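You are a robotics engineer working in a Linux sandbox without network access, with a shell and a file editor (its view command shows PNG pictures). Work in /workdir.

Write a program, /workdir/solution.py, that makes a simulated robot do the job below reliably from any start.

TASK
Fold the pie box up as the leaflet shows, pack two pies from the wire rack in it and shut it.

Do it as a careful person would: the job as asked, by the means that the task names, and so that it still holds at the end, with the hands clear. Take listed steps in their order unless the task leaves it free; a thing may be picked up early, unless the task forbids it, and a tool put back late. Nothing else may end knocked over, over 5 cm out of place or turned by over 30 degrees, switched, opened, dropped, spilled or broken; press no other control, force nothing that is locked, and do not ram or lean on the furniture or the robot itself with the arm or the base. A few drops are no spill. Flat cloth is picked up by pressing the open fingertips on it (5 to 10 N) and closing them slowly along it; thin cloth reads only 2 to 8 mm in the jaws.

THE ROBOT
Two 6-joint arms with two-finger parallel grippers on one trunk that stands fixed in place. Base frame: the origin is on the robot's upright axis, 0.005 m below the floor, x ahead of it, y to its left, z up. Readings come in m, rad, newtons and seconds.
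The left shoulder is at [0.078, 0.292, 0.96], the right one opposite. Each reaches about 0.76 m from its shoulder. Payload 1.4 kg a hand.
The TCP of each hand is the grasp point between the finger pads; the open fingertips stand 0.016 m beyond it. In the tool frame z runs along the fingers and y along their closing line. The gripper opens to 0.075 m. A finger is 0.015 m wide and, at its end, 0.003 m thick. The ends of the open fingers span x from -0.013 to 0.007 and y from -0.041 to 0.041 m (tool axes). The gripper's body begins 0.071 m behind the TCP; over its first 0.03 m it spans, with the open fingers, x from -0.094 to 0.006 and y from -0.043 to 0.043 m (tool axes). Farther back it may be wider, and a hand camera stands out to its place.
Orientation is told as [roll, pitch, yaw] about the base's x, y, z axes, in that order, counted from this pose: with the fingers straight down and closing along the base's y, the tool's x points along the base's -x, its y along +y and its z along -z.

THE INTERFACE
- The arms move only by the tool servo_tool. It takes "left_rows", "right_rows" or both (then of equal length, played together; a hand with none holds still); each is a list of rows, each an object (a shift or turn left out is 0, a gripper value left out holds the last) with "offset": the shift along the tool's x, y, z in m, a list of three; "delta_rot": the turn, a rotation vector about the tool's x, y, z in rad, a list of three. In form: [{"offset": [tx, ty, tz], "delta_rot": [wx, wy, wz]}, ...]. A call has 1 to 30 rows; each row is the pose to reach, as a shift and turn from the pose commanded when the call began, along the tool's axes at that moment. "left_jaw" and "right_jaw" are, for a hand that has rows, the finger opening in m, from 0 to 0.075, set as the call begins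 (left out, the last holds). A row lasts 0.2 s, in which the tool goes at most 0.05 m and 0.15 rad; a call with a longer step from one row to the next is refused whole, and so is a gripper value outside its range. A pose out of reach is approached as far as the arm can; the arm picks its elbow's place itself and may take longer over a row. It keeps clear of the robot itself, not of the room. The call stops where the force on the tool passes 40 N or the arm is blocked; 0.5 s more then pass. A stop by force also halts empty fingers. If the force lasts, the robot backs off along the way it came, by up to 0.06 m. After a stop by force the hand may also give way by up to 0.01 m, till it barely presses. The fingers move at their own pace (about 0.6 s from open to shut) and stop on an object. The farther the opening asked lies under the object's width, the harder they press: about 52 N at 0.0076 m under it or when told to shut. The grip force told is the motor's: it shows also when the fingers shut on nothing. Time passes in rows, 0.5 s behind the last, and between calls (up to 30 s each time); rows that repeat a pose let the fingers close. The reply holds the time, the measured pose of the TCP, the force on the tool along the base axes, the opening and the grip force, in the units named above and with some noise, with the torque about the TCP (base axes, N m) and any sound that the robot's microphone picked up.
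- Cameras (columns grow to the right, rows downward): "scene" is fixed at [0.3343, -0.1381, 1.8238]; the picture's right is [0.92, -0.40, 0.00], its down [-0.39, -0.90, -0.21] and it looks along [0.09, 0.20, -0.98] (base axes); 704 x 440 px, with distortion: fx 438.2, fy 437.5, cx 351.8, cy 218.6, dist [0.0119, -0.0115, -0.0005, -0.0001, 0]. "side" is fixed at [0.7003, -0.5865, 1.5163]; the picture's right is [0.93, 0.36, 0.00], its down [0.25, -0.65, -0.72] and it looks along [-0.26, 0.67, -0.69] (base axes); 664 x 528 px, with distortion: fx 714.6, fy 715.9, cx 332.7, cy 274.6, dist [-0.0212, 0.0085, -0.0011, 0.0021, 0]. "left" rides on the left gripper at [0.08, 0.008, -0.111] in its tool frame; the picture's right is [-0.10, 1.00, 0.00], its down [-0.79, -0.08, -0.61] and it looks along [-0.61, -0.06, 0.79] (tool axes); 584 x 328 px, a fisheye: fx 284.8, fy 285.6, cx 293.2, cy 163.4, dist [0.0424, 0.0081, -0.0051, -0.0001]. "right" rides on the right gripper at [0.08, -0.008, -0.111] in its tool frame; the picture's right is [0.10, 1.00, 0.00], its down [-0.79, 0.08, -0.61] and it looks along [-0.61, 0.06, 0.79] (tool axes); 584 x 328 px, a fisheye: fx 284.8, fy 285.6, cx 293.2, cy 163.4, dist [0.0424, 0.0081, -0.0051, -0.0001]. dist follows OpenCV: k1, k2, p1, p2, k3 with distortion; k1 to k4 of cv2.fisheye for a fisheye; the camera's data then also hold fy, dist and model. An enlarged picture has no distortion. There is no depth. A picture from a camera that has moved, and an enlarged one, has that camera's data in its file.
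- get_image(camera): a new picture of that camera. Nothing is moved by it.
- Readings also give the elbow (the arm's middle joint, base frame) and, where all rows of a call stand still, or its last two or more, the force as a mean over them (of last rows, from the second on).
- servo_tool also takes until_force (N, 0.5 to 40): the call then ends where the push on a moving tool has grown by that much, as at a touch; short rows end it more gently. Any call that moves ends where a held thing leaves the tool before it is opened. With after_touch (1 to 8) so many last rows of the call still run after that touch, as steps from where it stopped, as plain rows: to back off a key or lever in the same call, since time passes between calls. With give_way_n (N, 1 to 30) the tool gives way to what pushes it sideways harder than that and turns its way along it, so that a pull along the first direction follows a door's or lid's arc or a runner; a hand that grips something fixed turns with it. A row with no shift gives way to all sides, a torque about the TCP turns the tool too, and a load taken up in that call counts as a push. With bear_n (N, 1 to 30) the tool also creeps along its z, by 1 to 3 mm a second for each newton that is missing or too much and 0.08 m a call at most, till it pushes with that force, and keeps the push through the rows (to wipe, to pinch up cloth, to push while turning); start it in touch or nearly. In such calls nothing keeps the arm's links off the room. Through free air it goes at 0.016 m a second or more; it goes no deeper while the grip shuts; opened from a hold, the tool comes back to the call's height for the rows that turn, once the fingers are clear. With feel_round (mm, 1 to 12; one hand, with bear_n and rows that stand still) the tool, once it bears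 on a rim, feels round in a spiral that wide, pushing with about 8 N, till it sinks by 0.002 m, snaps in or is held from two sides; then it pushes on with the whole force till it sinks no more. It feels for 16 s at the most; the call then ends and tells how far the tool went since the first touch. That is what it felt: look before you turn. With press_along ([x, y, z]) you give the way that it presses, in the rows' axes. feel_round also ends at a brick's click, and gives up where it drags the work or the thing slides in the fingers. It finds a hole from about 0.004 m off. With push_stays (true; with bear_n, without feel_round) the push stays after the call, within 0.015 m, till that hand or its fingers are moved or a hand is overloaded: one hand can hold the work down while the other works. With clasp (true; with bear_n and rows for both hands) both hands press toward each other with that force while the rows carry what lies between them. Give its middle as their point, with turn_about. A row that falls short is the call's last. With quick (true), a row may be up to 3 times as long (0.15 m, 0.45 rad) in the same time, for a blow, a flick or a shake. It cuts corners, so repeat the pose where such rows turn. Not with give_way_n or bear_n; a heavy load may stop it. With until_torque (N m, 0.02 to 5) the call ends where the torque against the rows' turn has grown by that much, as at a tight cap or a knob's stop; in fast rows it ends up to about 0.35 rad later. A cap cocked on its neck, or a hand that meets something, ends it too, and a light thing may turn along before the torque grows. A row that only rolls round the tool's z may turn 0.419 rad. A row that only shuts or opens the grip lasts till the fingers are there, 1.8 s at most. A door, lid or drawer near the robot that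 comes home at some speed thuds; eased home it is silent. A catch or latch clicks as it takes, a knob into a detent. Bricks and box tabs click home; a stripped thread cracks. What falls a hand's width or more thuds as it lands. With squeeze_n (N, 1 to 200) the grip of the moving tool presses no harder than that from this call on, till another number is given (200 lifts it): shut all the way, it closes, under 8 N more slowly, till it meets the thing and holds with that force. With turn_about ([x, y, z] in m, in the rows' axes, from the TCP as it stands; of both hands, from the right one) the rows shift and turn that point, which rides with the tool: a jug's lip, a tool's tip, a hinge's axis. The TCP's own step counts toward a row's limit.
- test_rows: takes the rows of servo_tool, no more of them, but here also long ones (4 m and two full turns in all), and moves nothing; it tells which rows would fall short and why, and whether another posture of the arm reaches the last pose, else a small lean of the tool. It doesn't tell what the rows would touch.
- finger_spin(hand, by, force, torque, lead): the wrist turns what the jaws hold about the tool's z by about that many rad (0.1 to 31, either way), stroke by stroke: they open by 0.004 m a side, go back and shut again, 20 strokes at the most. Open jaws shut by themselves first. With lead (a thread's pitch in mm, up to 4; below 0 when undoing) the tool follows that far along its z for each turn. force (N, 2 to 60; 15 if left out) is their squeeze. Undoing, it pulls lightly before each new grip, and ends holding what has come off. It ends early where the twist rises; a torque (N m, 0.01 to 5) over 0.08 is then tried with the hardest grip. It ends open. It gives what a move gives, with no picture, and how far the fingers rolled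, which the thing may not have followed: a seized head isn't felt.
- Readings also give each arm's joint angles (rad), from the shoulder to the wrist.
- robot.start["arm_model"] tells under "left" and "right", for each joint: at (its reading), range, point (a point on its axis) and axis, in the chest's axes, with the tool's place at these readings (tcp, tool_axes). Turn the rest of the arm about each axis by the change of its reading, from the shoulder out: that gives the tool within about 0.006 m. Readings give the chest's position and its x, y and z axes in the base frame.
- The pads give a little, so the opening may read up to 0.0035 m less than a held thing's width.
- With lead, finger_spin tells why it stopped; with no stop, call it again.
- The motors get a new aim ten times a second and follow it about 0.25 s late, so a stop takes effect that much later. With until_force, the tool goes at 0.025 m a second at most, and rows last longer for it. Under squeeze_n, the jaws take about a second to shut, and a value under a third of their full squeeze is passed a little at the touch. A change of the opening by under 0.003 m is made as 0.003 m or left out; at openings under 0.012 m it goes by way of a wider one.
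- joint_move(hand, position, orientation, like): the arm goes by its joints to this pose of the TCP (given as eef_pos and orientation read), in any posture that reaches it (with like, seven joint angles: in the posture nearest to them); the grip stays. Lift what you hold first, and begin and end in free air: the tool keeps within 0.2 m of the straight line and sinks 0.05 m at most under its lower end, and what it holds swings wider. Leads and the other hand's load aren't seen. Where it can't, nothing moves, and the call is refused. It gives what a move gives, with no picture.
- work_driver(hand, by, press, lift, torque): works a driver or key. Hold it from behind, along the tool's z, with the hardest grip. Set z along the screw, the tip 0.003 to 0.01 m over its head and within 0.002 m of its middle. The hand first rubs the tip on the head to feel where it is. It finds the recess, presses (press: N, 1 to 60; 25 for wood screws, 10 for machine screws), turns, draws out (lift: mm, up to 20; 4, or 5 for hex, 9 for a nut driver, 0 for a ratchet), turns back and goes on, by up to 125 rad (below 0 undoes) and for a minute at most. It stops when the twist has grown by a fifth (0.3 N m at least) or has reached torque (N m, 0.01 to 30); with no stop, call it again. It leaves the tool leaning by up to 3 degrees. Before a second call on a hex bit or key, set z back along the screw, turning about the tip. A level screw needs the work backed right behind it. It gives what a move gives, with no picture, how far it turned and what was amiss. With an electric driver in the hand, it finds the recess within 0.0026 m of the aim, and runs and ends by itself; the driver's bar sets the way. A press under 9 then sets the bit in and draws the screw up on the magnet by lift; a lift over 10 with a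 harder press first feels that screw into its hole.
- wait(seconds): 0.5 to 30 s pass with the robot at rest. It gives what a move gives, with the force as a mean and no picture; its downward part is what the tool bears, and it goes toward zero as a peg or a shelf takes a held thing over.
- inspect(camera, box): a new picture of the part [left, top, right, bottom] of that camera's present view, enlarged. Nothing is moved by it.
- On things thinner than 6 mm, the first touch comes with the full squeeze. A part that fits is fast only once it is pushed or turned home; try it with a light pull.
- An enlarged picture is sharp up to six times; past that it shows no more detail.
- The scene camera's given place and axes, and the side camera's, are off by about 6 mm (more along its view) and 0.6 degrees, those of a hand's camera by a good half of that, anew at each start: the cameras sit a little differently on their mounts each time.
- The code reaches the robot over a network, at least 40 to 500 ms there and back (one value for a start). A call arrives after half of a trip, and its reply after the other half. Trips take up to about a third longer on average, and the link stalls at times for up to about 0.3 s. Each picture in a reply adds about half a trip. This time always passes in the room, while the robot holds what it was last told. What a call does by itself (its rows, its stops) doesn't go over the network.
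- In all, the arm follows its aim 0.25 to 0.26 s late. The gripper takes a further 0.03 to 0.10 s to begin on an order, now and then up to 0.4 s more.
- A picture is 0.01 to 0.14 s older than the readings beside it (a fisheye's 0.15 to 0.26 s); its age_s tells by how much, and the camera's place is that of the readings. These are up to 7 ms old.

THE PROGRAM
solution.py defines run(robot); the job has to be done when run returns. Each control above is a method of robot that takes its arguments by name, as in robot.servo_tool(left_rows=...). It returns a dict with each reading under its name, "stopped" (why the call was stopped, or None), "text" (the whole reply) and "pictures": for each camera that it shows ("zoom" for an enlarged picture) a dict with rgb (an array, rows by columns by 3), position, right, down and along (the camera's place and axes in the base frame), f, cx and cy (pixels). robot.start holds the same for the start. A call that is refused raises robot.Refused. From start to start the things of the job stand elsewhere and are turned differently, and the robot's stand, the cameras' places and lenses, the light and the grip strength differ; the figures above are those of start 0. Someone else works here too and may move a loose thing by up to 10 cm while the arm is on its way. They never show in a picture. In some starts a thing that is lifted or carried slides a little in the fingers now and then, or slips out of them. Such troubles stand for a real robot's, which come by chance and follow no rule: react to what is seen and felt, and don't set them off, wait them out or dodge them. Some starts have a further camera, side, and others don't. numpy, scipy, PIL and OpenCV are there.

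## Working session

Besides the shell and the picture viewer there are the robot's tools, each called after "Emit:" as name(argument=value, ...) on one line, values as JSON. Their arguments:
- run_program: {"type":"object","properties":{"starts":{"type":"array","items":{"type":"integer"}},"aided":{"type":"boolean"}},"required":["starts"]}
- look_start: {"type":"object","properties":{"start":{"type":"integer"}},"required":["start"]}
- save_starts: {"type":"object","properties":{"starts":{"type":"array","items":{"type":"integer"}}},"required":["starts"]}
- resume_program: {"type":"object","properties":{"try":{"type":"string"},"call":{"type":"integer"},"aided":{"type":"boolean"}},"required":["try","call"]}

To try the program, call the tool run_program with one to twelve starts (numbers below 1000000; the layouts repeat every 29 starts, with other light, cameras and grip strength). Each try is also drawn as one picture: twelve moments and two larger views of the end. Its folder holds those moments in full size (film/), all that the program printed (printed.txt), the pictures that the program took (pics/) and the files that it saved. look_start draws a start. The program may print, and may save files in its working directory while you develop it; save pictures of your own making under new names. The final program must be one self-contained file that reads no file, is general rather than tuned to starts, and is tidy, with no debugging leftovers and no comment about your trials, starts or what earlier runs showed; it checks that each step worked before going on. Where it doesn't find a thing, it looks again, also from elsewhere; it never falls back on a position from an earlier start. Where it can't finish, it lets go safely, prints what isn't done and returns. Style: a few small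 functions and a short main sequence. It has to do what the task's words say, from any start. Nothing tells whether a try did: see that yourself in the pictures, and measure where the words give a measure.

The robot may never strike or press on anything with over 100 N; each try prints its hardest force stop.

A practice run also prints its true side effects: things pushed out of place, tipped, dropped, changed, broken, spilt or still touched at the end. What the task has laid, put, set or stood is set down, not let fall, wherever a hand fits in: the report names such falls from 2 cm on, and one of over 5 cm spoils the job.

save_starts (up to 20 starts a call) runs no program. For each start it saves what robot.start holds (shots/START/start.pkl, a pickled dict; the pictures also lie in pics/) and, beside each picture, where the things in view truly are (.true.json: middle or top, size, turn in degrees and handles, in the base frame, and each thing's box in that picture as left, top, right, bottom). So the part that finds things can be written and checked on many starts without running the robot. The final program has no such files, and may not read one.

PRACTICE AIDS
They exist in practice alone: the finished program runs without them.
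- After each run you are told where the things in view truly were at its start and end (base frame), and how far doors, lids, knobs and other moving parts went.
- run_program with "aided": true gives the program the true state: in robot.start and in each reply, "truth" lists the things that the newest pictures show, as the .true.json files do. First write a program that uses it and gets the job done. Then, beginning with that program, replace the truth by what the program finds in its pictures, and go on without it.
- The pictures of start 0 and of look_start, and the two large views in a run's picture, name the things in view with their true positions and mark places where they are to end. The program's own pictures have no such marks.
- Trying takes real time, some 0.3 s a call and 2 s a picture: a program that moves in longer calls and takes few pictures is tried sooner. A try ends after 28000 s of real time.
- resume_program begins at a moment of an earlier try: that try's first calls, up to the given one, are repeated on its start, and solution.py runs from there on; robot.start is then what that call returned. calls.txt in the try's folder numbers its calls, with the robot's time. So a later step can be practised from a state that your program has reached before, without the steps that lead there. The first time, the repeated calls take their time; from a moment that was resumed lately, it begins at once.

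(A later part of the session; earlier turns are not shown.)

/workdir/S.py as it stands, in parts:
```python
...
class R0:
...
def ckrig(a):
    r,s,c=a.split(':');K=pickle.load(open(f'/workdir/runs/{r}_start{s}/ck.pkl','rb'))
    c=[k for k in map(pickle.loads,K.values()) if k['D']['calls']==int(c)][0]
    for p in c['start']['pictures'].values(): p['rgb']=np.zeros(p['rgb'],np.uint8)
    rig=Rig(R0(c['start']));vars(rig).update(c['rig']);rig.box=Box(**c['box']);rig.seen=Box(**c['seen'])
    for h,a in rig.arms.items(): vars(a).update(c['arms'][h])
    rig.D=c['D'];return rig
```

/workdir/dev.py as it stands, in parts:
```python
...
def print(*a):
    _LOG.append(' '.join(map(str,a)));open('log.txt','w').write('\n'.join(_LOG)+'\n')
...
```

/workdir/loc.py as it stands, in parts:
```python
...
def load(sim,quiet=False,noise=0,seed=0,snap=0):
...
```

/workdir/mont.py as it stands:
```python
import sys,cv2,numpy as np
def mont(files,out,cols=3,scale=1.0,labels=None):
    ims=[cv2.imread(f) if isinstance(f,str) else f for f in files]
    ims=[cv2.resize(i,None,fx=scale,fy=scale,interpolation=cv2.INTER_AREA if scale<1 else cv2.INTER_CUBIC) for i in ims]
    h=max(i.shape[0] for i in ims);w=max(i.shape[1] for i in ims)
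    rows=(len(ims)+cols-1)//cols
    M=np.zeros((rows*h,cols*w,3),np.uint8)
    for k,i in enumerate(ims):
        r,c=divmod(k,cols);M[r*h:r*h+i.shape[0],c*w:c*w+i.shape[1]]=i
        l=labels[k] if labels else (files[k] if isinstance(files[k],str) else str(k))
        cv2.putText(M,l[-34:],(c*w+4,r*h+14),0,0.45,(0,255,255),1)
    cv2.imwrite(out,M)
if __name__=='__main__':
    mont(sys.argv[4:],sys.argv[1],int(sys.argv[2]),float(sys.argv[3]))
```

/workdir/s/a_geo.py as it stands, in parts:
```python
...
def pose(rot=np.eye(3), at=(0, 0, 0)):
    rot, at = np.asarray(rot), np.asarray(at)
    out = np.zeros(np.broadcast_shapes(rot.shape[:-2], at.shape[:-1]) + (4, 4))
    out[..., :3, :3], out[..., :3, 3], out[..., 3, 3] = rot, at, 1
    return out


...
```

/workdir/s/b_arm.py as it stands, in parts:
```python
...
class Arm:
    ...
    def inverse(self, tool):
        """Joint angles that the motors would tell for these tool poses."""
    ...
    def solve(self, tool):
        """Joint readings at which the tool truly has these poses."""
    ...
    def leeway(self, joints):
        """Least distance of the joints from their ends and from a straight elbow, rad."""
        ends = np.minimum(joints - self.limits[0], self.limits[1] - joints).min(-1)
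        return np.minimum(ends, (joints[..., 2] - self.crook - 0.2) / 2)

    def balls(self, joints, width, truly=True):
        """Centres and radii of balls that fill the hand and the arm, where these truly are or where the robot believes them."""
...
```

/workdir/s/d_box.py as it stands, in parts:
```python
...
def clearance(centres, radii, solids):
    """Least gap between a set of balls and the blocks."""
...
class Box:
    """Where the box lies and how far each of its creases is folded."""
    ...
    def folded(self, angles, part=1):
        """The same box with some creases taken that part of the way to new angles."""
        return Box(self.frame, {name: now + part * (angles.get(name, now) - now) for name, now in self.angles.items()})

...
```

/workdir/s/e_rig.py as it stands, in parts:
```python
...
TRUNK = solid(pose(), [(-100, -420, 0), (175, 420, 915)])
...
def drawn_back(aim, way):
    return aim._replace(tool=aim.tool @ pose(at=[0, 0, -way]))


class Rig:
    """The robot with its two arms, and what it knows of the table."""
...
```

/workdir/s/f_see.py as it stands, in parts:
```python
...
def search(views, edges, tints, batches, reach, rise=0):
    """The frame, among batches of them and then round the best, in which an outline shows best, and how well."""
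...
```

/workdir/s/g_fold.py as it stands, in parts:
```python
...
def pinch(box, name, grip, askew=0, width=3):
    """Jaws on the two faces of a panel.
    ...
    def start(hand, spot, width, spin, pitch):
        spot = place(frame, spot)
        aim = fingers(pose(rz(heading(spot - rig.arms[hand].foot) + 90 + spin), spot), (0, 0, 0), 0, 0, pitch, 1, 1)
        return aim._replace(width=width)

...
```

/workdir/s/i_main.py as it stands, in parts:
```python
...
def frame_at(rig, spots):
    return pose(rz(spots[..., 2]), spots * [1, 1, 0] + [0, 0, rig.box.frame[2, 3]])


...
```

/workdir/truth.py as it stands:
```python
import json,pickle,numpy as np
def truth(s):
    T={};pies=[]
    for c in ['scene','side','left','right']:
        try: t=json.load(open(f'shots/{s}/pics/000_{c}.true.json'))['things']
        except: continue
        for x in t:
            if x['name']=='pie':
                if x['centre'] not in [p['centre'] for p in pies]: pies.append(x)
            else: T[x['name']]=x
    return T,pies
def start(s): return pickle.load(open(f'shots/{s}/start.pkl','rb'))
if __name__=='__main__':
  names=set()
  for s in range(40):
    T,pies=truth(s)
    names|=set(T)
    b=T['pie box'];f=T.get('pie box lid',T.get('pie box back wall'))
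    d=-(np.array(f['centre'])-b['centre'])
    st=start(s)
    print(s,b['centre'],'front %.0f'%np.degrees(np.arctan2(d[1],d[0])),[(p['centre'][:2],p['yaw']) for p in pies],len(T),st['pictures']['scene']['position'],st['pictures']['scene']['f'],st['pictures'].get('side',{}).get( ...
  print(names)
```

Emit:
run_program(starts=[17], aided=true)

```text
start 17: the program ran to its end; ended at 29 s after 420 calls; force stops 0; side effects: none; picture: runs/077_start17/film.png
truly, at the start (base frame, m): pie box middle [0.397, 0.125, 0.732], turned 18.0 degrees; pie middle [0.574, -0.165, 0.759], turned -180.0 degrees; pie box inside top [0.397, 0.126, 0.734], turned 18.0 degrees; pie middle [0.486, -0.17, 0.758], turned -173.0 degrees; napkin middle [0.472, -0.472, 0.752], its own corners [[0.424, -0.504, 0.733], [0.5, -0.559, 0.737], [0.54, -0.515, 0.735], [0.448, -0.347, 0.734]], 28% lying open; pie box left side middle [0.295, 0.092, 0.732], turned to 0.0 degrees (shut 90.0, open 0.0); pie box left back ear middle [0.267, 0.182, 0.732], turned to 0.0 degrees (shut 90.0, open 0.0); pie box left front ear middle [0.324, 0.002, 0.732], turned to -0.0 degrees (shut 90.0, open 0.0); pie box back wall middle [0.369, 0.215, 0.732], turned to -0.0 degrees (shut 90.0, open 0.0); pie box front wall middle [0.426, 0.034, 0.732], turned to -0.0 degrees (shut 90.0, open 0.0); pie box wall top middle [0.435, 0.007, 0.732], turned to -0.0 degrees (shut 90.0, open 0.0); pie box left lid wing middle [0.249, 0.274, 0.732], turned to 0.0 degrees (shut 90.0, open 0.0); pie box inner wall middle [0.443, -0.02, 0.732], turned to -0.0 degrees (shut 90.0, open 0.0); pie box lid middle [0.342, 0.3, 0.732], turned to 0.0 degrees (shut 90.0, open 0.0); pie box right side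 middle [0.499, 0.157, 0.732], turned to -0.0 degrees (shut 90.0, open 0.0); pie box right back ear middle [0.471, 0.247, 0.732], turned to 0.0 degrees (shut 90.0, open 0.0)
truly, at the end (base frame, m): pie box middle [0.397, 0.125, 0.732], turned 18.0 degrees; pie middle [0.574, -0.165, 0.759], turned -180.0 degrees; pie box inside top [0.397, 0.126, 0.734], turned 18.0 degrees; pie middle [0.486, -0.17, 0.758], turned -173.0 degrees; napkin middle [0.472, -0.472, 0.752], its own corners [[0.424, -0.504, 0.733], [0.5, -0.559, 0.737], [0.54, -0.515, 0.735], [0.448, -0.347, 0.734]], 28% lying open; pie box left side middle [0.295, 0.092, 0.732], turned to 0.0 degrees (shut 90.0, open 0.0); pie box left back ear middle [0.267, 0.182, 0.732], turned to 0.0 degrees (shut 90.0, open 0.0); pie box left front ear middle [0.324, 0.002, 0.732], turned to -0.0 degrees (shut 90.0, open 0.0); pie box back wall middle [0.369, 0.215, 0.732], turned to -0.0 degrees (shut 90.0, open 0.0); pie box front wall middle [0.426, 0.034, 0.732], turned to -0.0 degrees (shut 90.0, open 0.0); pie box wall top middle [0.435, 0.007, 0.732], turned to -0.0 degrees (shut 90.0, open 0.0); pie box left lid wing middle [0.249, 0.274, 0.732], turned to 0.0 degrees (shut 90.0, open 0.0); pie box inner wall middle [0.443, -0.02, 0.732], turned to -0.0 degrees (shut 90.0, open 0.0); pie box lid middle [0.342, 0.3, 0.732], turned to 0.0 degrees (shut 90.0, open 0.0); pie box right side middle [0.499, 0.157, 0.732], turned to -0.0 degrees (shut 90.0, open 0.0); pie box right back ear middle [0.471, 0.247, 0.732], turned to 0.0 degrees (shut 90.0, open 0.0)
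truly, parts that move: pie box left side turns from 90 (shut) to 0 (open) degrees: 0 at the start, 0 to 0 on the way, 0 at the end; pie box left back ear turns from 90 (shut) to 0 (open) degrees: 0 at the start, 0 to 0 on the way, 0 at the end; pie box left front ear turns from 90 (shut) to 0 (open) degrees: -0 at the start, -0 to -0 on the way, -0 at the end; pie box back wall turns from 90 (shut) to 0 (open) degrees: -0 at the start, -0 to -0 on the way, -0 at the end; pie box front wall turns from 90 (shut) to 0 (open) degrees: -0 at the start, -0 to -0 on the way, -0 at the end; pie box wall top turns from 90 (shut) to 0 (open) degrees: -0 at the start, -0 to -0 on the way, -0 at the end; pie box left lid wing turns from 90 (shut) to 0 (open) degrees: 0 at the start, 0 to 0 on the way, 0 at the end; pie box inner wall turns from 90 (shut) to 0 (open) degrees: -0 at the start, -0 to -0 on the way, -0 at the end
```

```bash
cd /workdir && cut -c1-600 runs/077_start17/log.txt | head -1; cat > x.py <<'E'
from S import *
rig=Rig(R0(start(17)));a=rig.arms['left'];O=pickle.load(open('runs/077_start17/probe.pkl','rb'));Q=[];free=0
for P,t in O:
    m=re.search(r"short: row 13 \(row 13: the arm would meet the robot's body; short by ([\d.]+) m",t)
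    if not m:
        if 'short' not in t or 'no row' in t.lower(): s=0;free+=1
        else: continue
    else: s=float(m[1])*1000
    T=pose(at=[s,0,0])@P;c,r=a.balls(a.inverse(T),75,False);Q.append((bool(m),T,c))
print(len(Q),free);pickle.dump((Q,r),open('v/probe.pkl','wb'))
keep=np.ones(len(r),bool);keep[[30,31]]=False
rows=[]
for hit,T,c in Q:
    g=np.array([clearance(c[k:k+1],r[k],[TRUNK]) if keep[k] else 999 for k in range(len(r))]);k=g.argmin();rows.append((hit,k,g[k],*c[k]))
R=np.array(rows)
for lo,hi in((0,780),(780,820),(820,860),(860,915),(915,1100)):
  for y0,y1 in((-300,100),(100,230),(230,360),(360,700)):
    m=(R[:,5]>=lo)&(R[:,5]<hi)&(R[:,4]>=y0)&(R[:,4]<y1)
    if m.any(): print((lo,hi),(y0,y1),'n',m.sum(),'free',int((R[m,0]==0).sum()),np.percentile(R[m&(R[:,0]>0),2],[0,25,50,75,100]).round() if (R[m,0]>0).any() else '')
E
python3 x.py
```

```text
["left hand would fall short: row 13 (row 13: the arm would meet the robot's body; short by 0.09 m and 0.0 rad; no clear posture reaches the last pose from here)", "left hand would fall short: row 13 (row 13: the arm would meet the robot's body; short by 0.026 m and 0.0 rad; no clear posture reaches the last pose from here)", "left hand would fall short: row 13 (row 13: the arm would meet the robot's body; short by 0.053 m and 0.0 rad; no clear posture reaches the last pose from here)", "left hand would fall short: row 13 (row 13: the arm would meet the robot's body; short by 0.053 m and 0.0 r
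375 28
(0, 780) (-300, 100) n 12 free 0 [-23. -19. -15.  -9.  27.]
(0, 780) (100, 230) n 11 free 2 [-26. -21. -18. -10.  68.]
(0, 780) (230, 360) n 23 free 1 [-44. -22. -17.  -9.  65.]
(0, 780) (360, 700) n 9 free 1 [-24. -15. -10.  31.  58.]
(780, 820) (-300, 100) n 19 free 0 [-36. -13.  -8.  -1.  47.]
(780, 820) (100, 230) n 16 free 1 [-16. -10.  -6.  -1.  74.]
(780, 820) (230, 360) n 21 free 1 [-29. -12.  -5.  17.  76.]
(780, 820) (360, 700) n 12 free 0 [-35. -17.  -8.  -0.  39.]
(820, 860) (-300, 100) n 32 free 2 [-36. -11.  -8.  -2.  60.]
(820, 860) (100, 230) n 20 free 0 [-32.  -9.  -4.   1.  69.]
(820, 860) (230, 360) n 24 free 1 [-9. -6. -2.  5. 69.]
(820, 860) (360, 700) n 9 free 1 [-15.  -7.  -4.  -2.  31.]
(860, 915) (-300, 100) n 41 free 4 [-47. -30. -22. -10.  75.]
(860, 915) (100, 230) n 35 free 0 [-34. -21. -15.  -6.  48.]
(860, 915) (230, 360) n 34 free 4 [-43. -18. -11.  -3.  41.]
(860, 915) (360, 700) n 13 free 1 [-29. -13.  -6.   4.  17.]
(915, 1100) (-300, 100) n 16 free 5 [-26. -17.  19.  46.  66.]
(915, 1100) (100, 230) n 17 free 1 [-33. -22.  15.  53.  69.]
(915, 1100) (230, 360) n 7 free 3 [-31.  -6.  22.  48.  67.]
(915, 1100) (360, 700) n 4 free 0 [-15. -11.   7.  25.  26.]
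```

```bash
cd /workdir && cat >> x.py <<'E'
print('by ball')
for ks in([*range(0,8),*range(11,19)],[8,9,10,19,20,21],range(22,28),[28],[29],[37],[38]):
    m=np.isin(R[:,1],ks)&(R[:,0]>0)&(R[:,2]<25)
    if m.any(): print(list(ks)[:3],m.sum(),np.percentile(R[m,2],[0,25,50,75,90,100]).round(),'z',np.percentile(R[m,5],[0,50,100]).round())
rig=ckrig('075:17:642');box=rig.box;name='left wing';up=-1;a=rig.arms['left']
for spot in((431,-7,-84),(460,70,-73),(447,-30,-91),(435,-10,-97)):
  box=Box(frame_at(rig,np.array(spot)),rig.box.angles)
  for side in(80,75,70):
    g=(34,8*up,side*up,up);askew=45
    ready=pinch(box,name,g,askew,34+.8*askew);A=[drawn_back(ready,45),ready]+[pinch(box.folded({name:x}),name,g) for x in(45,75)]
    J=a.solve(np.array([x.tool for x in A]));o=[]
    for tr in(True,False):
        c,r=a.balls(J,70,tr);G=clearance(c[...,None,:],r[:,None],[TRUNK]);i,k=np.unravel_index(G.argmin(),G.shape);o.append((int(i),int(k),int(G.min()),c[i,k].round().tolist()))
    print(spot,side,(a.leeway(J)*150-5).round(),o)
E
python3 x.py | sed -n '/by ball/,$p'
```

```text
by ball
[0, 1, 2] 134 [-44. -16.  -9.  -3.   2.  23.] z [726. 816. 906.]
[8, 9, 10] 93 [-36. -18.  -9.  -5.   1.  21.] z [753. 844. 912.]
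[22, 23, 24] 13 [-24. -13.  -6.  -1.   1.   4.] z [813. 863. 910.]
[28] 1 [-21. -21. -21. -21. -21. -21.] z [925. 925. 925.]
[29] 20 [-47. -26. -18. -10.  13.  21.] z [797. 910. 966.]
[37] 22 [-43. -29. -15.  -9.  16.  24.] z [856. 907. 961.]
[38] 16 [-46. -34. -28. -22. -17.  15.] z [775. 873. 975.]
(431, -7, -84) 80 [-47.  10.  20.  67.] [(0, 10, 5, [195.0, 252.0, 889.0]), (0, 10, 0, [189.0, 254.0, 882.0])]
(431, -7, -84) 75 [-16.  10.  19.  67.] [(0, 10, 0, [189.0, 240.0, 892.0]), (0, 10, -5, [184.0, 242.0, 886.0])]
(431, -7, -84) 70 [10.  3. 14. 69.] [(0, 10, -5, [184.0, 228.0, 894.0]), (0, 10, -10, [180.0, 230.0, 888.0])]
(460, 70, -73) 80 [-66.   1.  14.  55.] [(0, 10, -11, [179.0, 279.0, 889.0]), (0, 10, -17, [172.0, 282.0, 882.0])]
(460, 70, -73) 75 [-32.  -2.   7.  55.] [(0, 10, -14, [175.0, 267.0, 892.0]), (0, 10, -20, [170.0, 269.0, 886.0])]
(460, 70, -73) 70 [ 1. -9.  2. 56.] [(0, 10, -17, [173.0, 254.0, 894.0]), (0, 10, -22, [168.0, 256.0, 888.0])]
(447, -30, -91) 80 [-66. -21. -11.  57.] [(0, 10, 54, [244.0, 256.0, 890.0]), (0, 10, 49, [239.0, 257.0, 881.0])]
(447, -30, -91) 75 [-39.  -0.   8.  68.] [(0, 10, 47, [237.0, 245.0, 892.0]), (0, 10, 42, [232.0, 246.0, 885.0])]
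(447, -30, -91) 70 [-15.  17.  24.  77.] [(0, 10, 40, [231.0, 234.0, 894.0]), (0, 10, 36, [226.0, 234.0, 887.0])]
(435, -10, -97) 80 [-125.  -88.  -76.    5.] [(0, 10, 72, [263.0, 296.0, 890.0]), (0, 10, 67, [257.0, 297.0, 881.0])]
(435, -10, -97) 75 [-101.  -63.  -52.   20.] [(0, 10, 64, [255.0, 286.0, 892.0]), (0, 10, 59, [250.0, 287.0, 884.0])]
(435, -10, -97) 70 [-78. -41. -31.  34.] [(0, 10, 57, [247.0, 275.0, 894.0]), (0, 10, 52, [242.0, 276.0, 886.0])]
```

```bash
cd /workdir && wc -l s/*.py && cat s/a_geo.py s/b_arm.py
```

```text
  110 s/a_geo.py
  160 s/b_arm.py
   32 s/c_cam.py
  135 s/d_box.py
  255 s/e_rig.py
  372 s/f_see.py
  383 s/g_fold.py
   88 s/h_pies.py
  171 s/i_main.py
 1706 total
import re
from collections import namedtuple
from contextlib import suppress
from copy import copy
from itertools import chain, product

import cv2
import numpy as np
from numpy.linalg import inv, norm
from scipy.optimize import least_squares
from scipy.spatial import KDTree
from scipy.spatial.distance import cdist
from scipy.spatial.transform import Rotation

HANDS = ("left", "right")
DOWN = np.diag([-1.0, 1.0, -1.0])


class Trouble(Exception):
    """A step could not be done."""


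# ---------------------------------------------------------------- poses

def pose(rot=np.eye(3), at=(0, 0, 0)):
    rot, at = np.asarray(rot), np.asarray(at)
    out = np.zeros(np.broadcast_shapes(rot.shape[:-2], at.shape[:-1]) + (4, 4))
    out[..., :3, :3], out[..., :3, 3], out[..., 3, 3] = rot, at, 1
    return out


def turn(vector):
    """Rotation matrices of rotation vectors."""
    vector = np.asarray(vector, float)
    angle = norm(vector, axis=-1)[..., None, None] + 1e-12
    x, y, z = np.moveaxis(vector, -1, 0)
    skew = np.stack([0 * x, -z, y, z, 0 * x, -x, -y, x, 0 * x], -1).reshape(x.shape + (3, 3)) / angle
    return np.eye(3) + np.sin(angle) * skew + (1 - np.cos(angle)) * skew @ skew


def rx(deg):
    return turn(np.multiply.outer(np.radians(deg), [1, 0, 0]))


def ry(deg):
    return turn(np.multiply.outer(np.radians(deg), [0, 1, 0]))


def rz(deg):
    return turn(np.multiply.outer(np.radians(deg), [0, 0, 1]))


def rotvec(rot):
    return Rotation.from_matrix(rot).as_rotvec()


def place(frame, points):
    """Points given in a frame, seen from its parent."""
    points = np.asarray(points, float)
    if points.ndim == 1:
        return frame[..., :3, :3] @ points + frame[..., :3, 3]
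    return points @ np.swapaxes(frame[..., :3, :3], -1, -2) + frame[..., None, :3, 3]


def moved(frame, edges):
    """Like place, for points that each come with two directions."""
    out = (edges.reshape(-1, 3) @ np.swapaxes(frame[..., :3, :3], -1, -2)).reshape(frame.shape[:-2] + edges.shape)
    out[..., 0, :] += frame[..., None, :3, 3]
    return out


def nudge(twist):
    return pose(turn(twist[3:]), twist[:3])


def unit(vector):
    return vector / (norm(vector, axis=-1, keepdims=True) + 1e-12)


def heading(vector):
    return np.degrees(np.arctan2(vector[1], vector[0]))


def cos(deg):
    return np.cos(np.radians(deg))


def sin(deg):
    return np.sin(np.radians(deg))


def grid(*ranges):
    return np.stack(np.meshgrid(*ranges), -1).reshape(-1, len(ranges))


def between(a, b, count):
    """So many poses, evenly from one to another."""
    part = np.linspace(0, 1, count)[:, None]
    return pose(a[:3, :3] @ turn(part * rotvec(a[:3, :3].T @ b[:3, :3])), a[:3, 3] + part * (b - a)[:3, 3])


def through(poses, step, swing):
    """Straight moves through the poses, cut into short steps."""
    out = [poses[0]]
    for a, b in zip(poses, poses[1:]):
        count = int(max(norm((b - a)[:3, 3]) / step, norm(rotvec(a[:3, :3].T @ b[:3, :3])) / swing) + 0.999) or 1
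        out.extend(between(a, b, count + 1)[1:])
    return np.array(out)


# ---------------------------------------------------------------- arms

JOINTS = [0, 1, 3, 4, 5, 6]
SQUARE = np.radians([0, 0, 90, 90, 90, 0])
LAG_UP = np.array([4.0, 11.0, 6.0, 7.0, 9.5, 6.5]) * 1e-3      # how far friction holds a joint back, rad
LAG_DOWN = -np.array([4.0, 18.0, 7.0, 8.5, 9.5, 6.0]) * 1e-3
STIFFNESS = np.array([80.0, 80, 80, 10, 10, 10])              # of the joints, N m per rad
PLAY = np.array([3.0, 1.0, 0.0, 0.0, 1.2, 1.0]) * 1e-3         # gear play behind the encoders, rad
LINK_MASS = np.array([1.47, 0.98, 0.47, 0.4, 0.6])
# Unknowns of an arm: its mount (6), joint zeros (6), sag per N m (6), link shifts (15), camera mount (6).
ERROR_MEAN = np.r_[np.zeros(12), 0, 0.8, 0.3, 7, 3, 0, np.zeros(21)] * 1e-3
ERROR_SPREAD = np.r_[[6000] * 3, [10] * 3, 1, 1, 1, 45, 35, 35, 0.01, 0.3, 0.3, 4, 4, 0.01,
                     [900] * 15, [3500] * 3, [4.5] * 3] * 1e-3
# Balls that fill a hand: centre in the tool's frame, radius, and how the ball moves with the opening.
HAND_BALLS = np.array(
    [(x, side * r * 0.6, z, r, side / 2) for side in (-1, 1)
     for z, r, row in [(-15, 7, (0, -24)), (-35, 10, (-3, -22, -41)), (-55, 13, (-5, -32, -60)),
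                       (-76, 15, (-8, -40, -72))] for x in row]
    + [(x, y, -88, 20, 0) for x in (-10, -44, -78) for y in (-26, 26)]
    + [(-44, 0, -120, 42, 0), (-44, 0, -166, 42, 0), (86, 0, -119, 30, 0), (35, 0, -122, 18, 0)])


class Arm:
    """Kinematics of one arm: as its motors tell it, and as the cameras show it to be."""

    def __init__(self, hand, start):
        model, chest = start["arm_model"][hand], np.array(start["chest position"])
        self.hand = hand
        self.zero = np.array(model["at"])[JOINTS]
        self.limits = np.array(model["range"])[JOINTS].T
        self.points = (np.array(model["point"])[JOINTS] + chest) * 1000
        self.axes = unit(np.array(model["axis"])[JOINTS])
        self.tool = pose(turn(rotvec(np.array(model["tool_axes"]).T)), (model["tcp"] + chest) * 1000)
        self.lens = inv(self.tool) @ camera_pose(start["pictures"][hand])
        self.error = ERROR_MEAN.copy()
        self.joints = self.zero.copy()      # as read
        self.goal = self.zero.copy()        # as wanted
        self.order = self.zero.copy()       # as told to the motors
        self.load = np.zeros(6)             # part of the order that makes the tool push
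        self.slack = np.zeros(6)            # side of the gear play, -1 to 1
        self.jaw = start[hand + "_grip_width"] * 1000
        tool, pts, axes = self.chain(SQUARE)
        wrist = np.r_[pts[5, :2], pts[4, 2]]
        self.wrist = place(inv(tool), wrist)
        self.foot = np.r_[pts[0, :2], pts[1, 2]]
        self.lengths = norm(np.diff([self.foot, *pts[1:4], wrist], axis=0), axis=1)
        self.crook = np.arcsin(unit(pts[3] - pts[2])[2])
        self.signs = np.sign([axes[0, 2], axes[4, 0], axes[5, 2]])
        aside = pose(rz(55 if hand == "left" else -40), self.foot)
        self.rest = self.inverse(aside @ pose(DOWN, [260, 0, 10]))

    def chain(self, joints, error=None):
        """Tool pose, joint points and joint axes."""
        frame = pose()
        if error is not None:
            frame = pose(at=self.foot) @ nudge(error[:6]) @ pose(at=-self.foot)
        spins = turn(self.axes * (joints - self.zero)[..., None])
        points, axes = [], []
        for i in range(6):
            if error is not None and i:
                frame = frame @ pose(at=error[15 + 3 * i:18 + 3 * i])
            spin = spins[..., i, :, :]
            frame = frame @ pose(spin, self.points[i] - spin @ self.points[i])
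            points.append(place(frame, self.points[i]))
            axes.append(frame[..., :3, :3] @ self.axes[i])
        return frame @ self.tool, np.stack(points, -2), np.stack(axes, -2)

    def weight(self, joints):
        """Torque of the arm's own weight about each joint."""
        tool, points, axes = self.chain(joints)
        ends = np.concatenate([points, tool[..., None, :3, 3]], -2)
        middles = (ends[..., 1:-1, :] + ends[..., 2:, :]) / 2
        carried = np.triu(np.ones((6, 5)), -1) * LINK_MASS
        moments = carried @ middles - carried.sum(1)[:, None] * points
        return (np.cross(moments, [0, 0, -9.81e-3]) * axes).sum(-1)

    def strain(self, joints, force, point):
        """How far the motors must be led for this point of the tool to push with this force."""
        tool, points, axes = self.chain(joints)
        levers = place(tool, point[..., None, :]) - points
        return (axes * np.cross(levers, force)).sum(-1) / 1000 / STIFFNESS

    def burden(self, point, most):
        """How far the joints are bent now, but no farther than by that force on this point of the tool."""
        bend = self.load + self.goal - self.joints
        force = np.linalg.lstsq(self.strain(self.joints, np.eye(3)[:, None], point).T, bend, rcond=None)[0]
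        return bend * most / max(norm(force), most)

    def true(self, joints, slack=0.0, error=None):
        error = self.error if error is None else error
        return self.chain(joints + error[6:12] + error[12:18] * self.weight(joints) - PLAY * slack, error)[0]

    def now(self):
        return self.true(self.joints, self.slack)

    def camera(self, joints, slack, error):
        return self.true(joints, slack, error) @ self.lens @ nudge(error[-6:])

    def inverse(self, tool):
        """Joint angles that the motors would tell for these tool poses."""
        side, upper, fore, drop = self.lengths
        wrist = place(tool, self.wrist) - self.foot
        yaw = np.arctan2(wrist[..., 1], wrist[..., 0])
        rot = rz(-np.degrees(yaw)) @ tool[..., :3, :3] @ DOWN
        pitch = np.arctan2(rot[..., 0, 2], rot[..., 2, 2])
        roll = -np.arcsin(np.clip(rot[..., 1, 2], -1, 1))
        spin = np.arctan2(rot[..., 1, 0], rot[..., 1, 1])
        out = norm(wrist[..., :2], axis=-1) - side + drop * np.sin(pitch)
        up = wrist[..., 2] + drop * np.cos(pitch)
        stretch = (out ** 2 + up ** 2 - upper ** 2 - fore ** 2) / (2 * upper * fore)
        bend = np.arccos(np.clip(stretch, -1, 1)) - np.maximum(stretch - 1, 0)
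        lean = np.arctan2(out, up) - np.arctan2(fore * np.sin(bend), upper + fore * np.cos(bend))
        elbow = bend + self.crook
        return np.stack([self.signs[0] * yaw, lean, elbow, pitch + np.pi - lean - elbow,
                         np.pi / 2 + self.signs[1] * roll, self.signs[2] * spin], -1)

    def solve(self, tool):
        """Joint readings at which the tool truly has these poses."""
        ideal = self.inverse(tool)
        joints = ideal - self.error[6:12]
        for _ in range(3):
            joints[..., 2] = np.maximum(joints[..., 2], self.crook + 0.15)
            zeroed = self.chain(joints + self.error[6:12])[0]
            joints = self.inverse(tool @ inv(self.true(joints)) @ zeroed) - self.error[6:12]
        return joints

    def leeway(self, joints):
        """Least distance of the joints from their ends and from a straight elbow, rad."""
        ends = np.minimum(joints - self.limits[0], self.limits[1] - joints).min(-1)
        return np.minimum(ends, (joints[..., 2] - self.crook - 0.2) / 2)

    def balls(self, joints, width, truly=True):
        """Centres and radii of balls that fill the hand and the arm, where these truly are or where the robot believes them."""
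        tool, points, _ = self.chain(joints + self.error[6:12] * truly, self.error * truly)
        spread = np.multiply.outer(width, np.outer(HAND_BALLS[:, 4], [0, 1, 0]))
        limbs = [points[..., i, :] * (1 - part) + points[..., i + 1, :] * part
                 for i, part in [(1, 0.5), (2, 0), (2, 0.3), (2, 0.55), (2, 0.8), (3, 0), (4, 0)]]
        centres = np.concatenate([place(tool, HAND_BALLS[:, :3] + spread), np.stack(limbs, -2)], -2)
        return centres, np.r_[HAND_BALLS[:, 3], [42] * 6, 58]

    def orders(self, track, load, count):
        """What to tell the motors in so many rows: each joint is led by as much as friction and load hold it back."""
        part = np.linspace(0, 1, count + 1)[1:]
        track = np.stack([np.interp(part * len(track), range(len(track) + 1), one)
                          for one in np.vstack([self.goal, track]).T], -1)
        lead = np.clip(self.order - self.load - self.goal, LAG_DOWN, LAG_UP)
        last, leads = self.goal if self.load.any() else self.joints, []
        for joints in track:
            moved = np.abs(joints - last) > 0.0015
            lead = np.where(moved, np.where(joints > last, LAG_UP, LAG_DOWN), lead)
            last = np.where(moved, joints, last)
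            leads.append(lead)
        return np.clip(track + leads + self.load + part[:, None] * (load - self.load), *(self.limits + [[0.005], [-0.005]]))

    def fits_rows(self, orders):
        tools = self.chain(np.vstack([self.order, orders]))[0]
        steps = inv(tools[:-1]) @ tools[1:]
        return norm(steps[:, :3, 3], axis=1).max() < 48 and norm(rotvec(steps[:, :3, :3]), axis=1).max() < 0.147
```

```bash
cd /workdir && cat s/e_rig.py
```

```text
# ---------------------------------------------------------------- moving

Aim = namedtuple("Aim", "tool point width")     # pose of a hand, its point that touches, its opening
Plan = namedtuple("Plan", "cost hand way aims centres radii")
TIP = 14.5
TOO_TIGHT = 12      # cost of a plan in which an arm would brush against something
TRUNK = solid(pose(), [(-100, -420, 0), (175, 420, 915)])
COLUMN = solid(pose(), [(-100, -90, 0), (90, 90, 915)])
BEAM = grid([-30, 45, 120], range(-390, 400, 60), [880])       # middles of balls that fill the top of the trunk
TABLE_HEIGHT = 735      # of a common table: the search for the blank begins there


def fingers(frame, at, roll, width, pitch, flip, tip=0):
    """A hand that points down a frame's z and closes along its x, then rolls about y and leans toward its camera.

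    The finger on the low side of x (tip -1), that on the high side (1) or their middle (0) ends at the given point.
    """
    point = np.array([np.clip(pitch, -5.5, 6.5) * abs(tip), tip * flip * width / 2, TIP])
    return Aim(frame @ pose(ry(-roll) @ rz(-90 * flip) @ DOWN @ ry(-pitch), at) @ pose(at=-point), point, width)


def raised(aim, height):
    return aim._replace(tool=pose(at=[0, 0, height]) @ aim.tool)


def drawn_back(aim, way):
    return aim._replace(tool=aim.tool @ pose(at=[0, 0, -way]))


class Rig:
    """The robot with its two arms, and what it knows of the table."""

    def __init__(self, robot):
        self.robot = robot
        self.arms = {hand: Arm(hand, robot.start) for hand in HANDS}
        self.mounts = {name: pose() for name in robot.start["pictures"] if name not in HANDS}      # errors of the fixed cameras
        self.box = Box(pose(at=[0, 0, TABLE_HEIGHT]))
        self.seen = self.box        # as last seen; self.box is as expected now
        self.brink = self.leaflet = self.rack = pose(at=[2000, 0, 0])     # out of the way until they are found
        self.rack_home = None       # where the rack stood, once it has been pulled
        self.pies, self.packed = [], []     # the loose ones, and those in the box in its own frame
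        self.loose = tuple(PANELS)[1:]      # the panels that the tabs don't hold yet
        self.clicks = 0
        self.way_back = None        # while a pie is carried: the hand, and the aims that would set it down again
        self.adrift = False
        self.read(robot.start)

    def read(self, reply):
        self.reply = reply
        self.clicks += reply["text"].count("click")
        for hand, arm in self.arms.items():
            joints = np.array(reply[hand + "_joint angles"])[JOINTS]
            arm.slack = np.clip(arm.slack + (joints - arm.joints) / 0.004, -1, 1)
            arm.joints, arm.jaw = joints, reply[hand + "_grip_width"] * 1000
        note(self, reply)
        return reply

    def view(self, camera, around=None):
        """A new picture; a fixed camera's can be enlarged round some points."""
        balls = [arm.balls(arm.joints, arm.jaw) for arm in self.arms.values()] + [(BEAM, [70] * len(BEAM))]
        if around is None or camera in HANDS:
            picture = self.robot.get_image(camera=camera)["pictures"][camera]
        else:
            whole = self.robot.start["pictures"][camera]
            spots = pixels(whole, place(inv(self.mounts[camera] @ camera_pose(whole)), around))
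            size = np.array(whole["rgb"].shape[1::-1])
            corner = np.clip(spots.min(0), 0, size - 40)
            part = np.r_[corner, np.clip(spots.max(0), corner + 40, size)].astype(int).tolist()
            picture = self.robot.inspect(camera=camera, box=part)["pictures"]["zoom"]
        arm = self.arms.get(camera)
        where = arm.camera(arm.joints, arm.slack, arm.error) if arm else self.mounts[camera] @ camera_pose(picture)
        return View(picture, where, *map(np.concatenate, zip(*balls)))

    def obstacles(self, but=()):
        things = {"leaflet": solid(self.leaflet @ pose(ry(15)), [(0, -215, 0), (200, 215, 300)]),
                  "rack": solid(self.rack, [(-96, -62, -20), (96, 62, 3)])}
        things.update((index, solid(pie, [(-25, -47, -7), (25, 47, 16)])) for index, pie in enumerate(self.pies))
        return [block for name, block in things.items() if name not in but]

    def send(self, orders, options):
        """One call to the robot, with joint angles for both arms in each row."""
        for (hand, arm), part in zip(self.arms.items(), orders.swapaxes(0, 1)):
            if hand + "_rows" in options or (part != arm.order).any():
                options[hand + "_rows"] = [
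                    {"offset": (step[:3, 3] / 1000).tolist(), "delta_rot": rotvec(step[:3, :3]).tolist()}
                    for step in inv(arm.chain(arm.order)[0]) @ arm.chain(part)[0]]
                arm.order = part[-1]
        return self.read(self.robot.servo_tool(**options))

    def play(self, tracks, loads={}, **options):
        """Run joint tracks together, in at least a row for each entry, while the loads change evenly."""
        count = max(map(len, tracks.values()))
        for count in range(count, 400):
            leads = {hand: self.arms[hand].orders(track, loads.get(hand, 0), count) for hand, track in tracks.items()}
            if all(self.arms[hand].fits_rows(leads[hand]) for hand in tracks):
                break
        for hand, track in tracks.items():
            self.arms[hand].goal, self.arms[hand].load, options[hand + "_rows"] = track[-1], loads.get(hand, np.zeros(6)), []
        orders = np.stack([leads.get(hand, [arm.order] * count) for hand, arm in self.arms.items()], 1)
        while len(orders):
            reply = self.send(orders[:30], options)
            if not reply["stopped"] and "out of reach" not in reply["text"]:
                orders = orders[30:]
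                continue
            for arm in self.arms.values():
                arm.order, self.adrift = arm.joints, True
            slip = re.search(r"row (\d+).*left the tool", reply["stopped"] or "")
            if not slip or self.way_back:
                for arm in self.arms.values():
                    arm.goal, arm.load = arm.joints, np.zeros(6)
                raise Trouble(reply["stopped"] or "a move fell short")
            orders = orders[int(slip[1]) - 1:]       # card has only sprung off a finger: go on from there
            orders = np.concatenate([np.linspace([arm.joints for arm in self.arms.values()], orders[0], 6)[1:-1], orders])

    def track(self, hand, aims, step, swing):
        arm = self.arms[hand]
        track = arm.solve(through([arm.true(arm.goal)] + [aim.tool for aim in aims], step, swing)[1:])
        if arm.leeway(track).min() < 0:
            raise Trouble("out of reach")
        return track

    def move(self, hand, *aims, push=(0, 0, 0), jaw=None, squeeze=200, step=20, swing=0.12):
        """Go straight through the aims, pushing at the last with a force given in the box's axes."""
        track = self.track(hand, aims, step, swing)
        load = self.arms[hand].strain(track[-1], self.box.frame[:3, :3] @ push, aims[-1].point)
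        options = {} if jaw is None else {hand + "_jaw": min(jaw, 75) / 1000, "squeeze_n": squeeze}
        self.play({hand: track}, {hand: load}, **options)

    def force(self, most, **paths):
        """Go through aims against springy card: the motors are led by as much as the card bends the arms, up to a force."""
        for aims in zip(*paths.values()):
            aims = {self.arms[hand]: aim for hand, aim in zip(paths, aims)}
            for _ in range(3):
                jaws = {arm.hand + "_jaw": aim.width / 1000 for arm, aim in aims.items() if abs(aim.width - arm.jaw) > 3}
                self.play({arm.hand: self.track(arm.hand, [aim], 8, 0.07) for arm, aim in aims.items()},
                          {arm.hand: arm.burden(aim.point, most) for arm, aim in aims.items()}, squeeze_n=200, **jaws)
                miss = max(norm((arm.now() - aim.tool)[:3, 3]) for arm, aim in aims.items())
                if miss < 7:
                    break
            rep("force", *paths, snap=True)
            if miss > 24:
                raise Trouble("the card did not give way as it should")
        return miss

    def grip(self, hand, jaw, squeeze=200):
        arm = self.arms[hand]
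        self.play({hand: arm.goal[None]}, {hand: arm.load}, squeeze_n=squeeze, **{hand + "_jaw": jaw / 1000})
        return arm.jaw

    def take(self, hand):
        if not 1 < self.grip(hand, 0) < 8:
            raise Trouble("the jaws did not get hold of the card")

    def has_pie(self, hand):
        return 35 < self.arms[hand].jaw < 55 and "left the tool" not in self.reply["text"]

    def wait(self, seconds):
        self.read(self.robot.wait(seconds=seconds))

    def press(self, hand, aim, push, beside=None):
        """Set the fingertip down gently, then bear on it."""
        self.move(hand, beside or raised(aim, 10))
        self.move(hand, aim, step=3, jaw=aim.width and aim.width + 3)
        self.move(hand, aim, aim, aim, push=push)

    def let_go(self):
        """After trouble: set a pie down, take the push off both hands and open them, wide if they span springy card."""
        with suppress(Trouble):
            if self.way_back and self.has_pie(self.way_back[0]):
                self.move(*self.way_back, step=6)
        self.way_back = None
        for hand, arm in self.arms.items():
            with suppress(Trouble):
                self.play({hand: np.array([arm.joints] * 6)}, squeeze_n=200, **{hand + "_jaw": 0.075 if arm.jaw > 6 else 0.02})

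    def regain(self):
        """A stop leaves it unsure what the motors were last told; a move by the joints settles that."""
        for hand, arm in self.arms.items():
            tool = arm.chain(arm.order)[0]
            with suppress(self.robot.Refused):
                self.read(self.robot.joint_move(
                    hand=hand, position=(tool[:3, 3] / 1000).tolist(), like=np.insert(arm.order, 2, 0).tolist(),
                    orientation=Rotation.from_matrix(tool[:3, :3] @ DOWN).as_euler("xyz").tolist()))
        self.adrift = False

    def aloft(self, hand, joints):
        """The way straight up until the hand is over everything; it leans where its wrist can bend no more."""
        arm = self.arms[hand]
        tool, (centres, radii) = arm.true(joints), arm.balls(joints, 75)
        top = max(self.box.frame[2, 3] + 50, *(box.corners(name)[:, 2].max() for box in (self.box, self.seen) for name in PANELS))
        rise = max(top + 45 - (centres[:, 2] - radii).min(), 1)
        tools = through([tool, pose(at=[0, 0, rise]) @ tool], 20, 1)
        for _ in range(5):
            track = arm.solve(tools)
            excess = np.maximum(track[:, 3:4] - max(joints[3], arm.limits[1, 3] - 0.08), 0)
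            tools[:, :3, :3] = turn(-0.7 * excess * arm.chain(track)[2][:, 3]) @ tools[:, :3, :3]
        return track[:max(1, np.argmin(np.r_[arm.leeway(track), 0] > 0.03))]

    def travel(self, goals, **jaws):
        """Take the hands up, across and down to these joint angles."""
        def rise():
            self.play({hand: self.aloft(hand, self.arms[hand].goal) for hand in goals})
        if self.adrift:
            with suppress(Trouble):
                rise()
            self.regain()
        rise()
        ups, downs = {hand: self.arms[hand].goal for hand in goals}, {hand: self.aloft(hand, goals[hand])[::-1] for hand in goals}
        count = max(int(np.abs(ups[hand] - downs[hand][0]).sum() / 0.18) + 2 for hand in goals)
        self.play({hand: np.vstack([np.linspace(ups[hand], downs[hand][0], count), downs[hand]]) for hand in goals},
                  **{hand + "_jaw": jaw / 1000 for hand, jaw in jaws.items()}, **{"squeeze_n": 200} if jaws else {})

    def approach(self, **aims):
        """Bring the hands to these aims, and a hand without one out of the way."""
        self.travel({hand: arm.solve(aims[hand].tool) if hand in aims else arm.rest for hand, arm in self.arms.items()},
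                    **{hand: aim.width for hand, aim in aims.items()})

    def plans(self, hand, aims_of, *choices, touching=(), boxes=(), down=0, dislike=lambda *way: 0):
        """The ways to do a move that the arm can reach, also while it is led to press down; the roomiest first."""
        arm, ways = self.arms[hand], list(product(*choices))
        aims = [aims_of(*way) for way in ways]
        tools, points, widths = (np.array(part) for part in zip(*(zip(*each) for each in aims)))
        joints = arm.solve(tools)
        led = joints + arm.strain(joints, [0, 0, -down], points)
        (centres, radii), (ordered, _) = arm.balls(joints, widths), arm.balls(led, widths, truly=False)
        table = solid(self.box.frame, [(-2000, -2000, -500), (2000, 2000, 0)])
        card = [(np.array([inward for inward, _ in each]), each[0][1]) for each in zip(*(box.solids(touching) for box in boxes or [self.box]))]
        jumps = np.abs(np.diff(joints, axis=1, append=joints[:, -1:])).max(-1) > 2
        room = np.array([np.minimum(arm.leeway(joints) - jumps, arm.leeway(led) + 0.02) * 150 - 5,
                         np.minimum(clearance(centres, radii, [TRUNK]), clearance(ordered, radii, [TRUNK])),
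                         clearance(centres, radii, card) * 2,
                         clearance(centres, radii, [table, *self.obstacles(touching)])]).min(-1)
        cost = np.exp(-room / 8).sum(0) + 2 * np.exp(-room[:2] / 3).sum(0) + [dislike(*way) for way in ways]
        return [Plan(cost[i], hand, ways[i], aims[i], (centres[i], ordered[i]), radii)
                for i in np.argsort(cost) if room[:2, i].min() > -3 and cost[i] < TOO_TIGHT]


def best(*options):
    """The cheapest plan, or pair of plans that keep clear of each other; an option lists the plans for one hand or for both."""
    def crowding(one, other=None):
        if other is None:
            return 0
        gaps = np.minimum(*(cdist(a.reshape(-1, 3), b.reshape(-1, 3)) for a, b in zip(one.centres, other.centres)))
        gap = (gaps - np.resize(one.radii, len(gaps))[:, None] - np.resize(other.radii, gaps.shape[1])).min()
        return np.exp((12 - gap) / 8) + np.exp((20 - gap) / 25)
    least, chosen = TOO_TIGHT, None
    for first, *rest in options:
        for plans in product(first[:8], *rest):
            cost = sum(plan.cost for plan in plans)
            if cost < least and cost + crowding(*plans) < least:
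                least, chosen = cost + crowding(*plans), plans
    if not chosen:
        raise Trouble("out of reach")
    rep("plan %.2f %s" % (least, [(p.hand[0], round(float(p.cost), 2), p.way) for p in chosen]), plain=True)
    return least, *chosen
```

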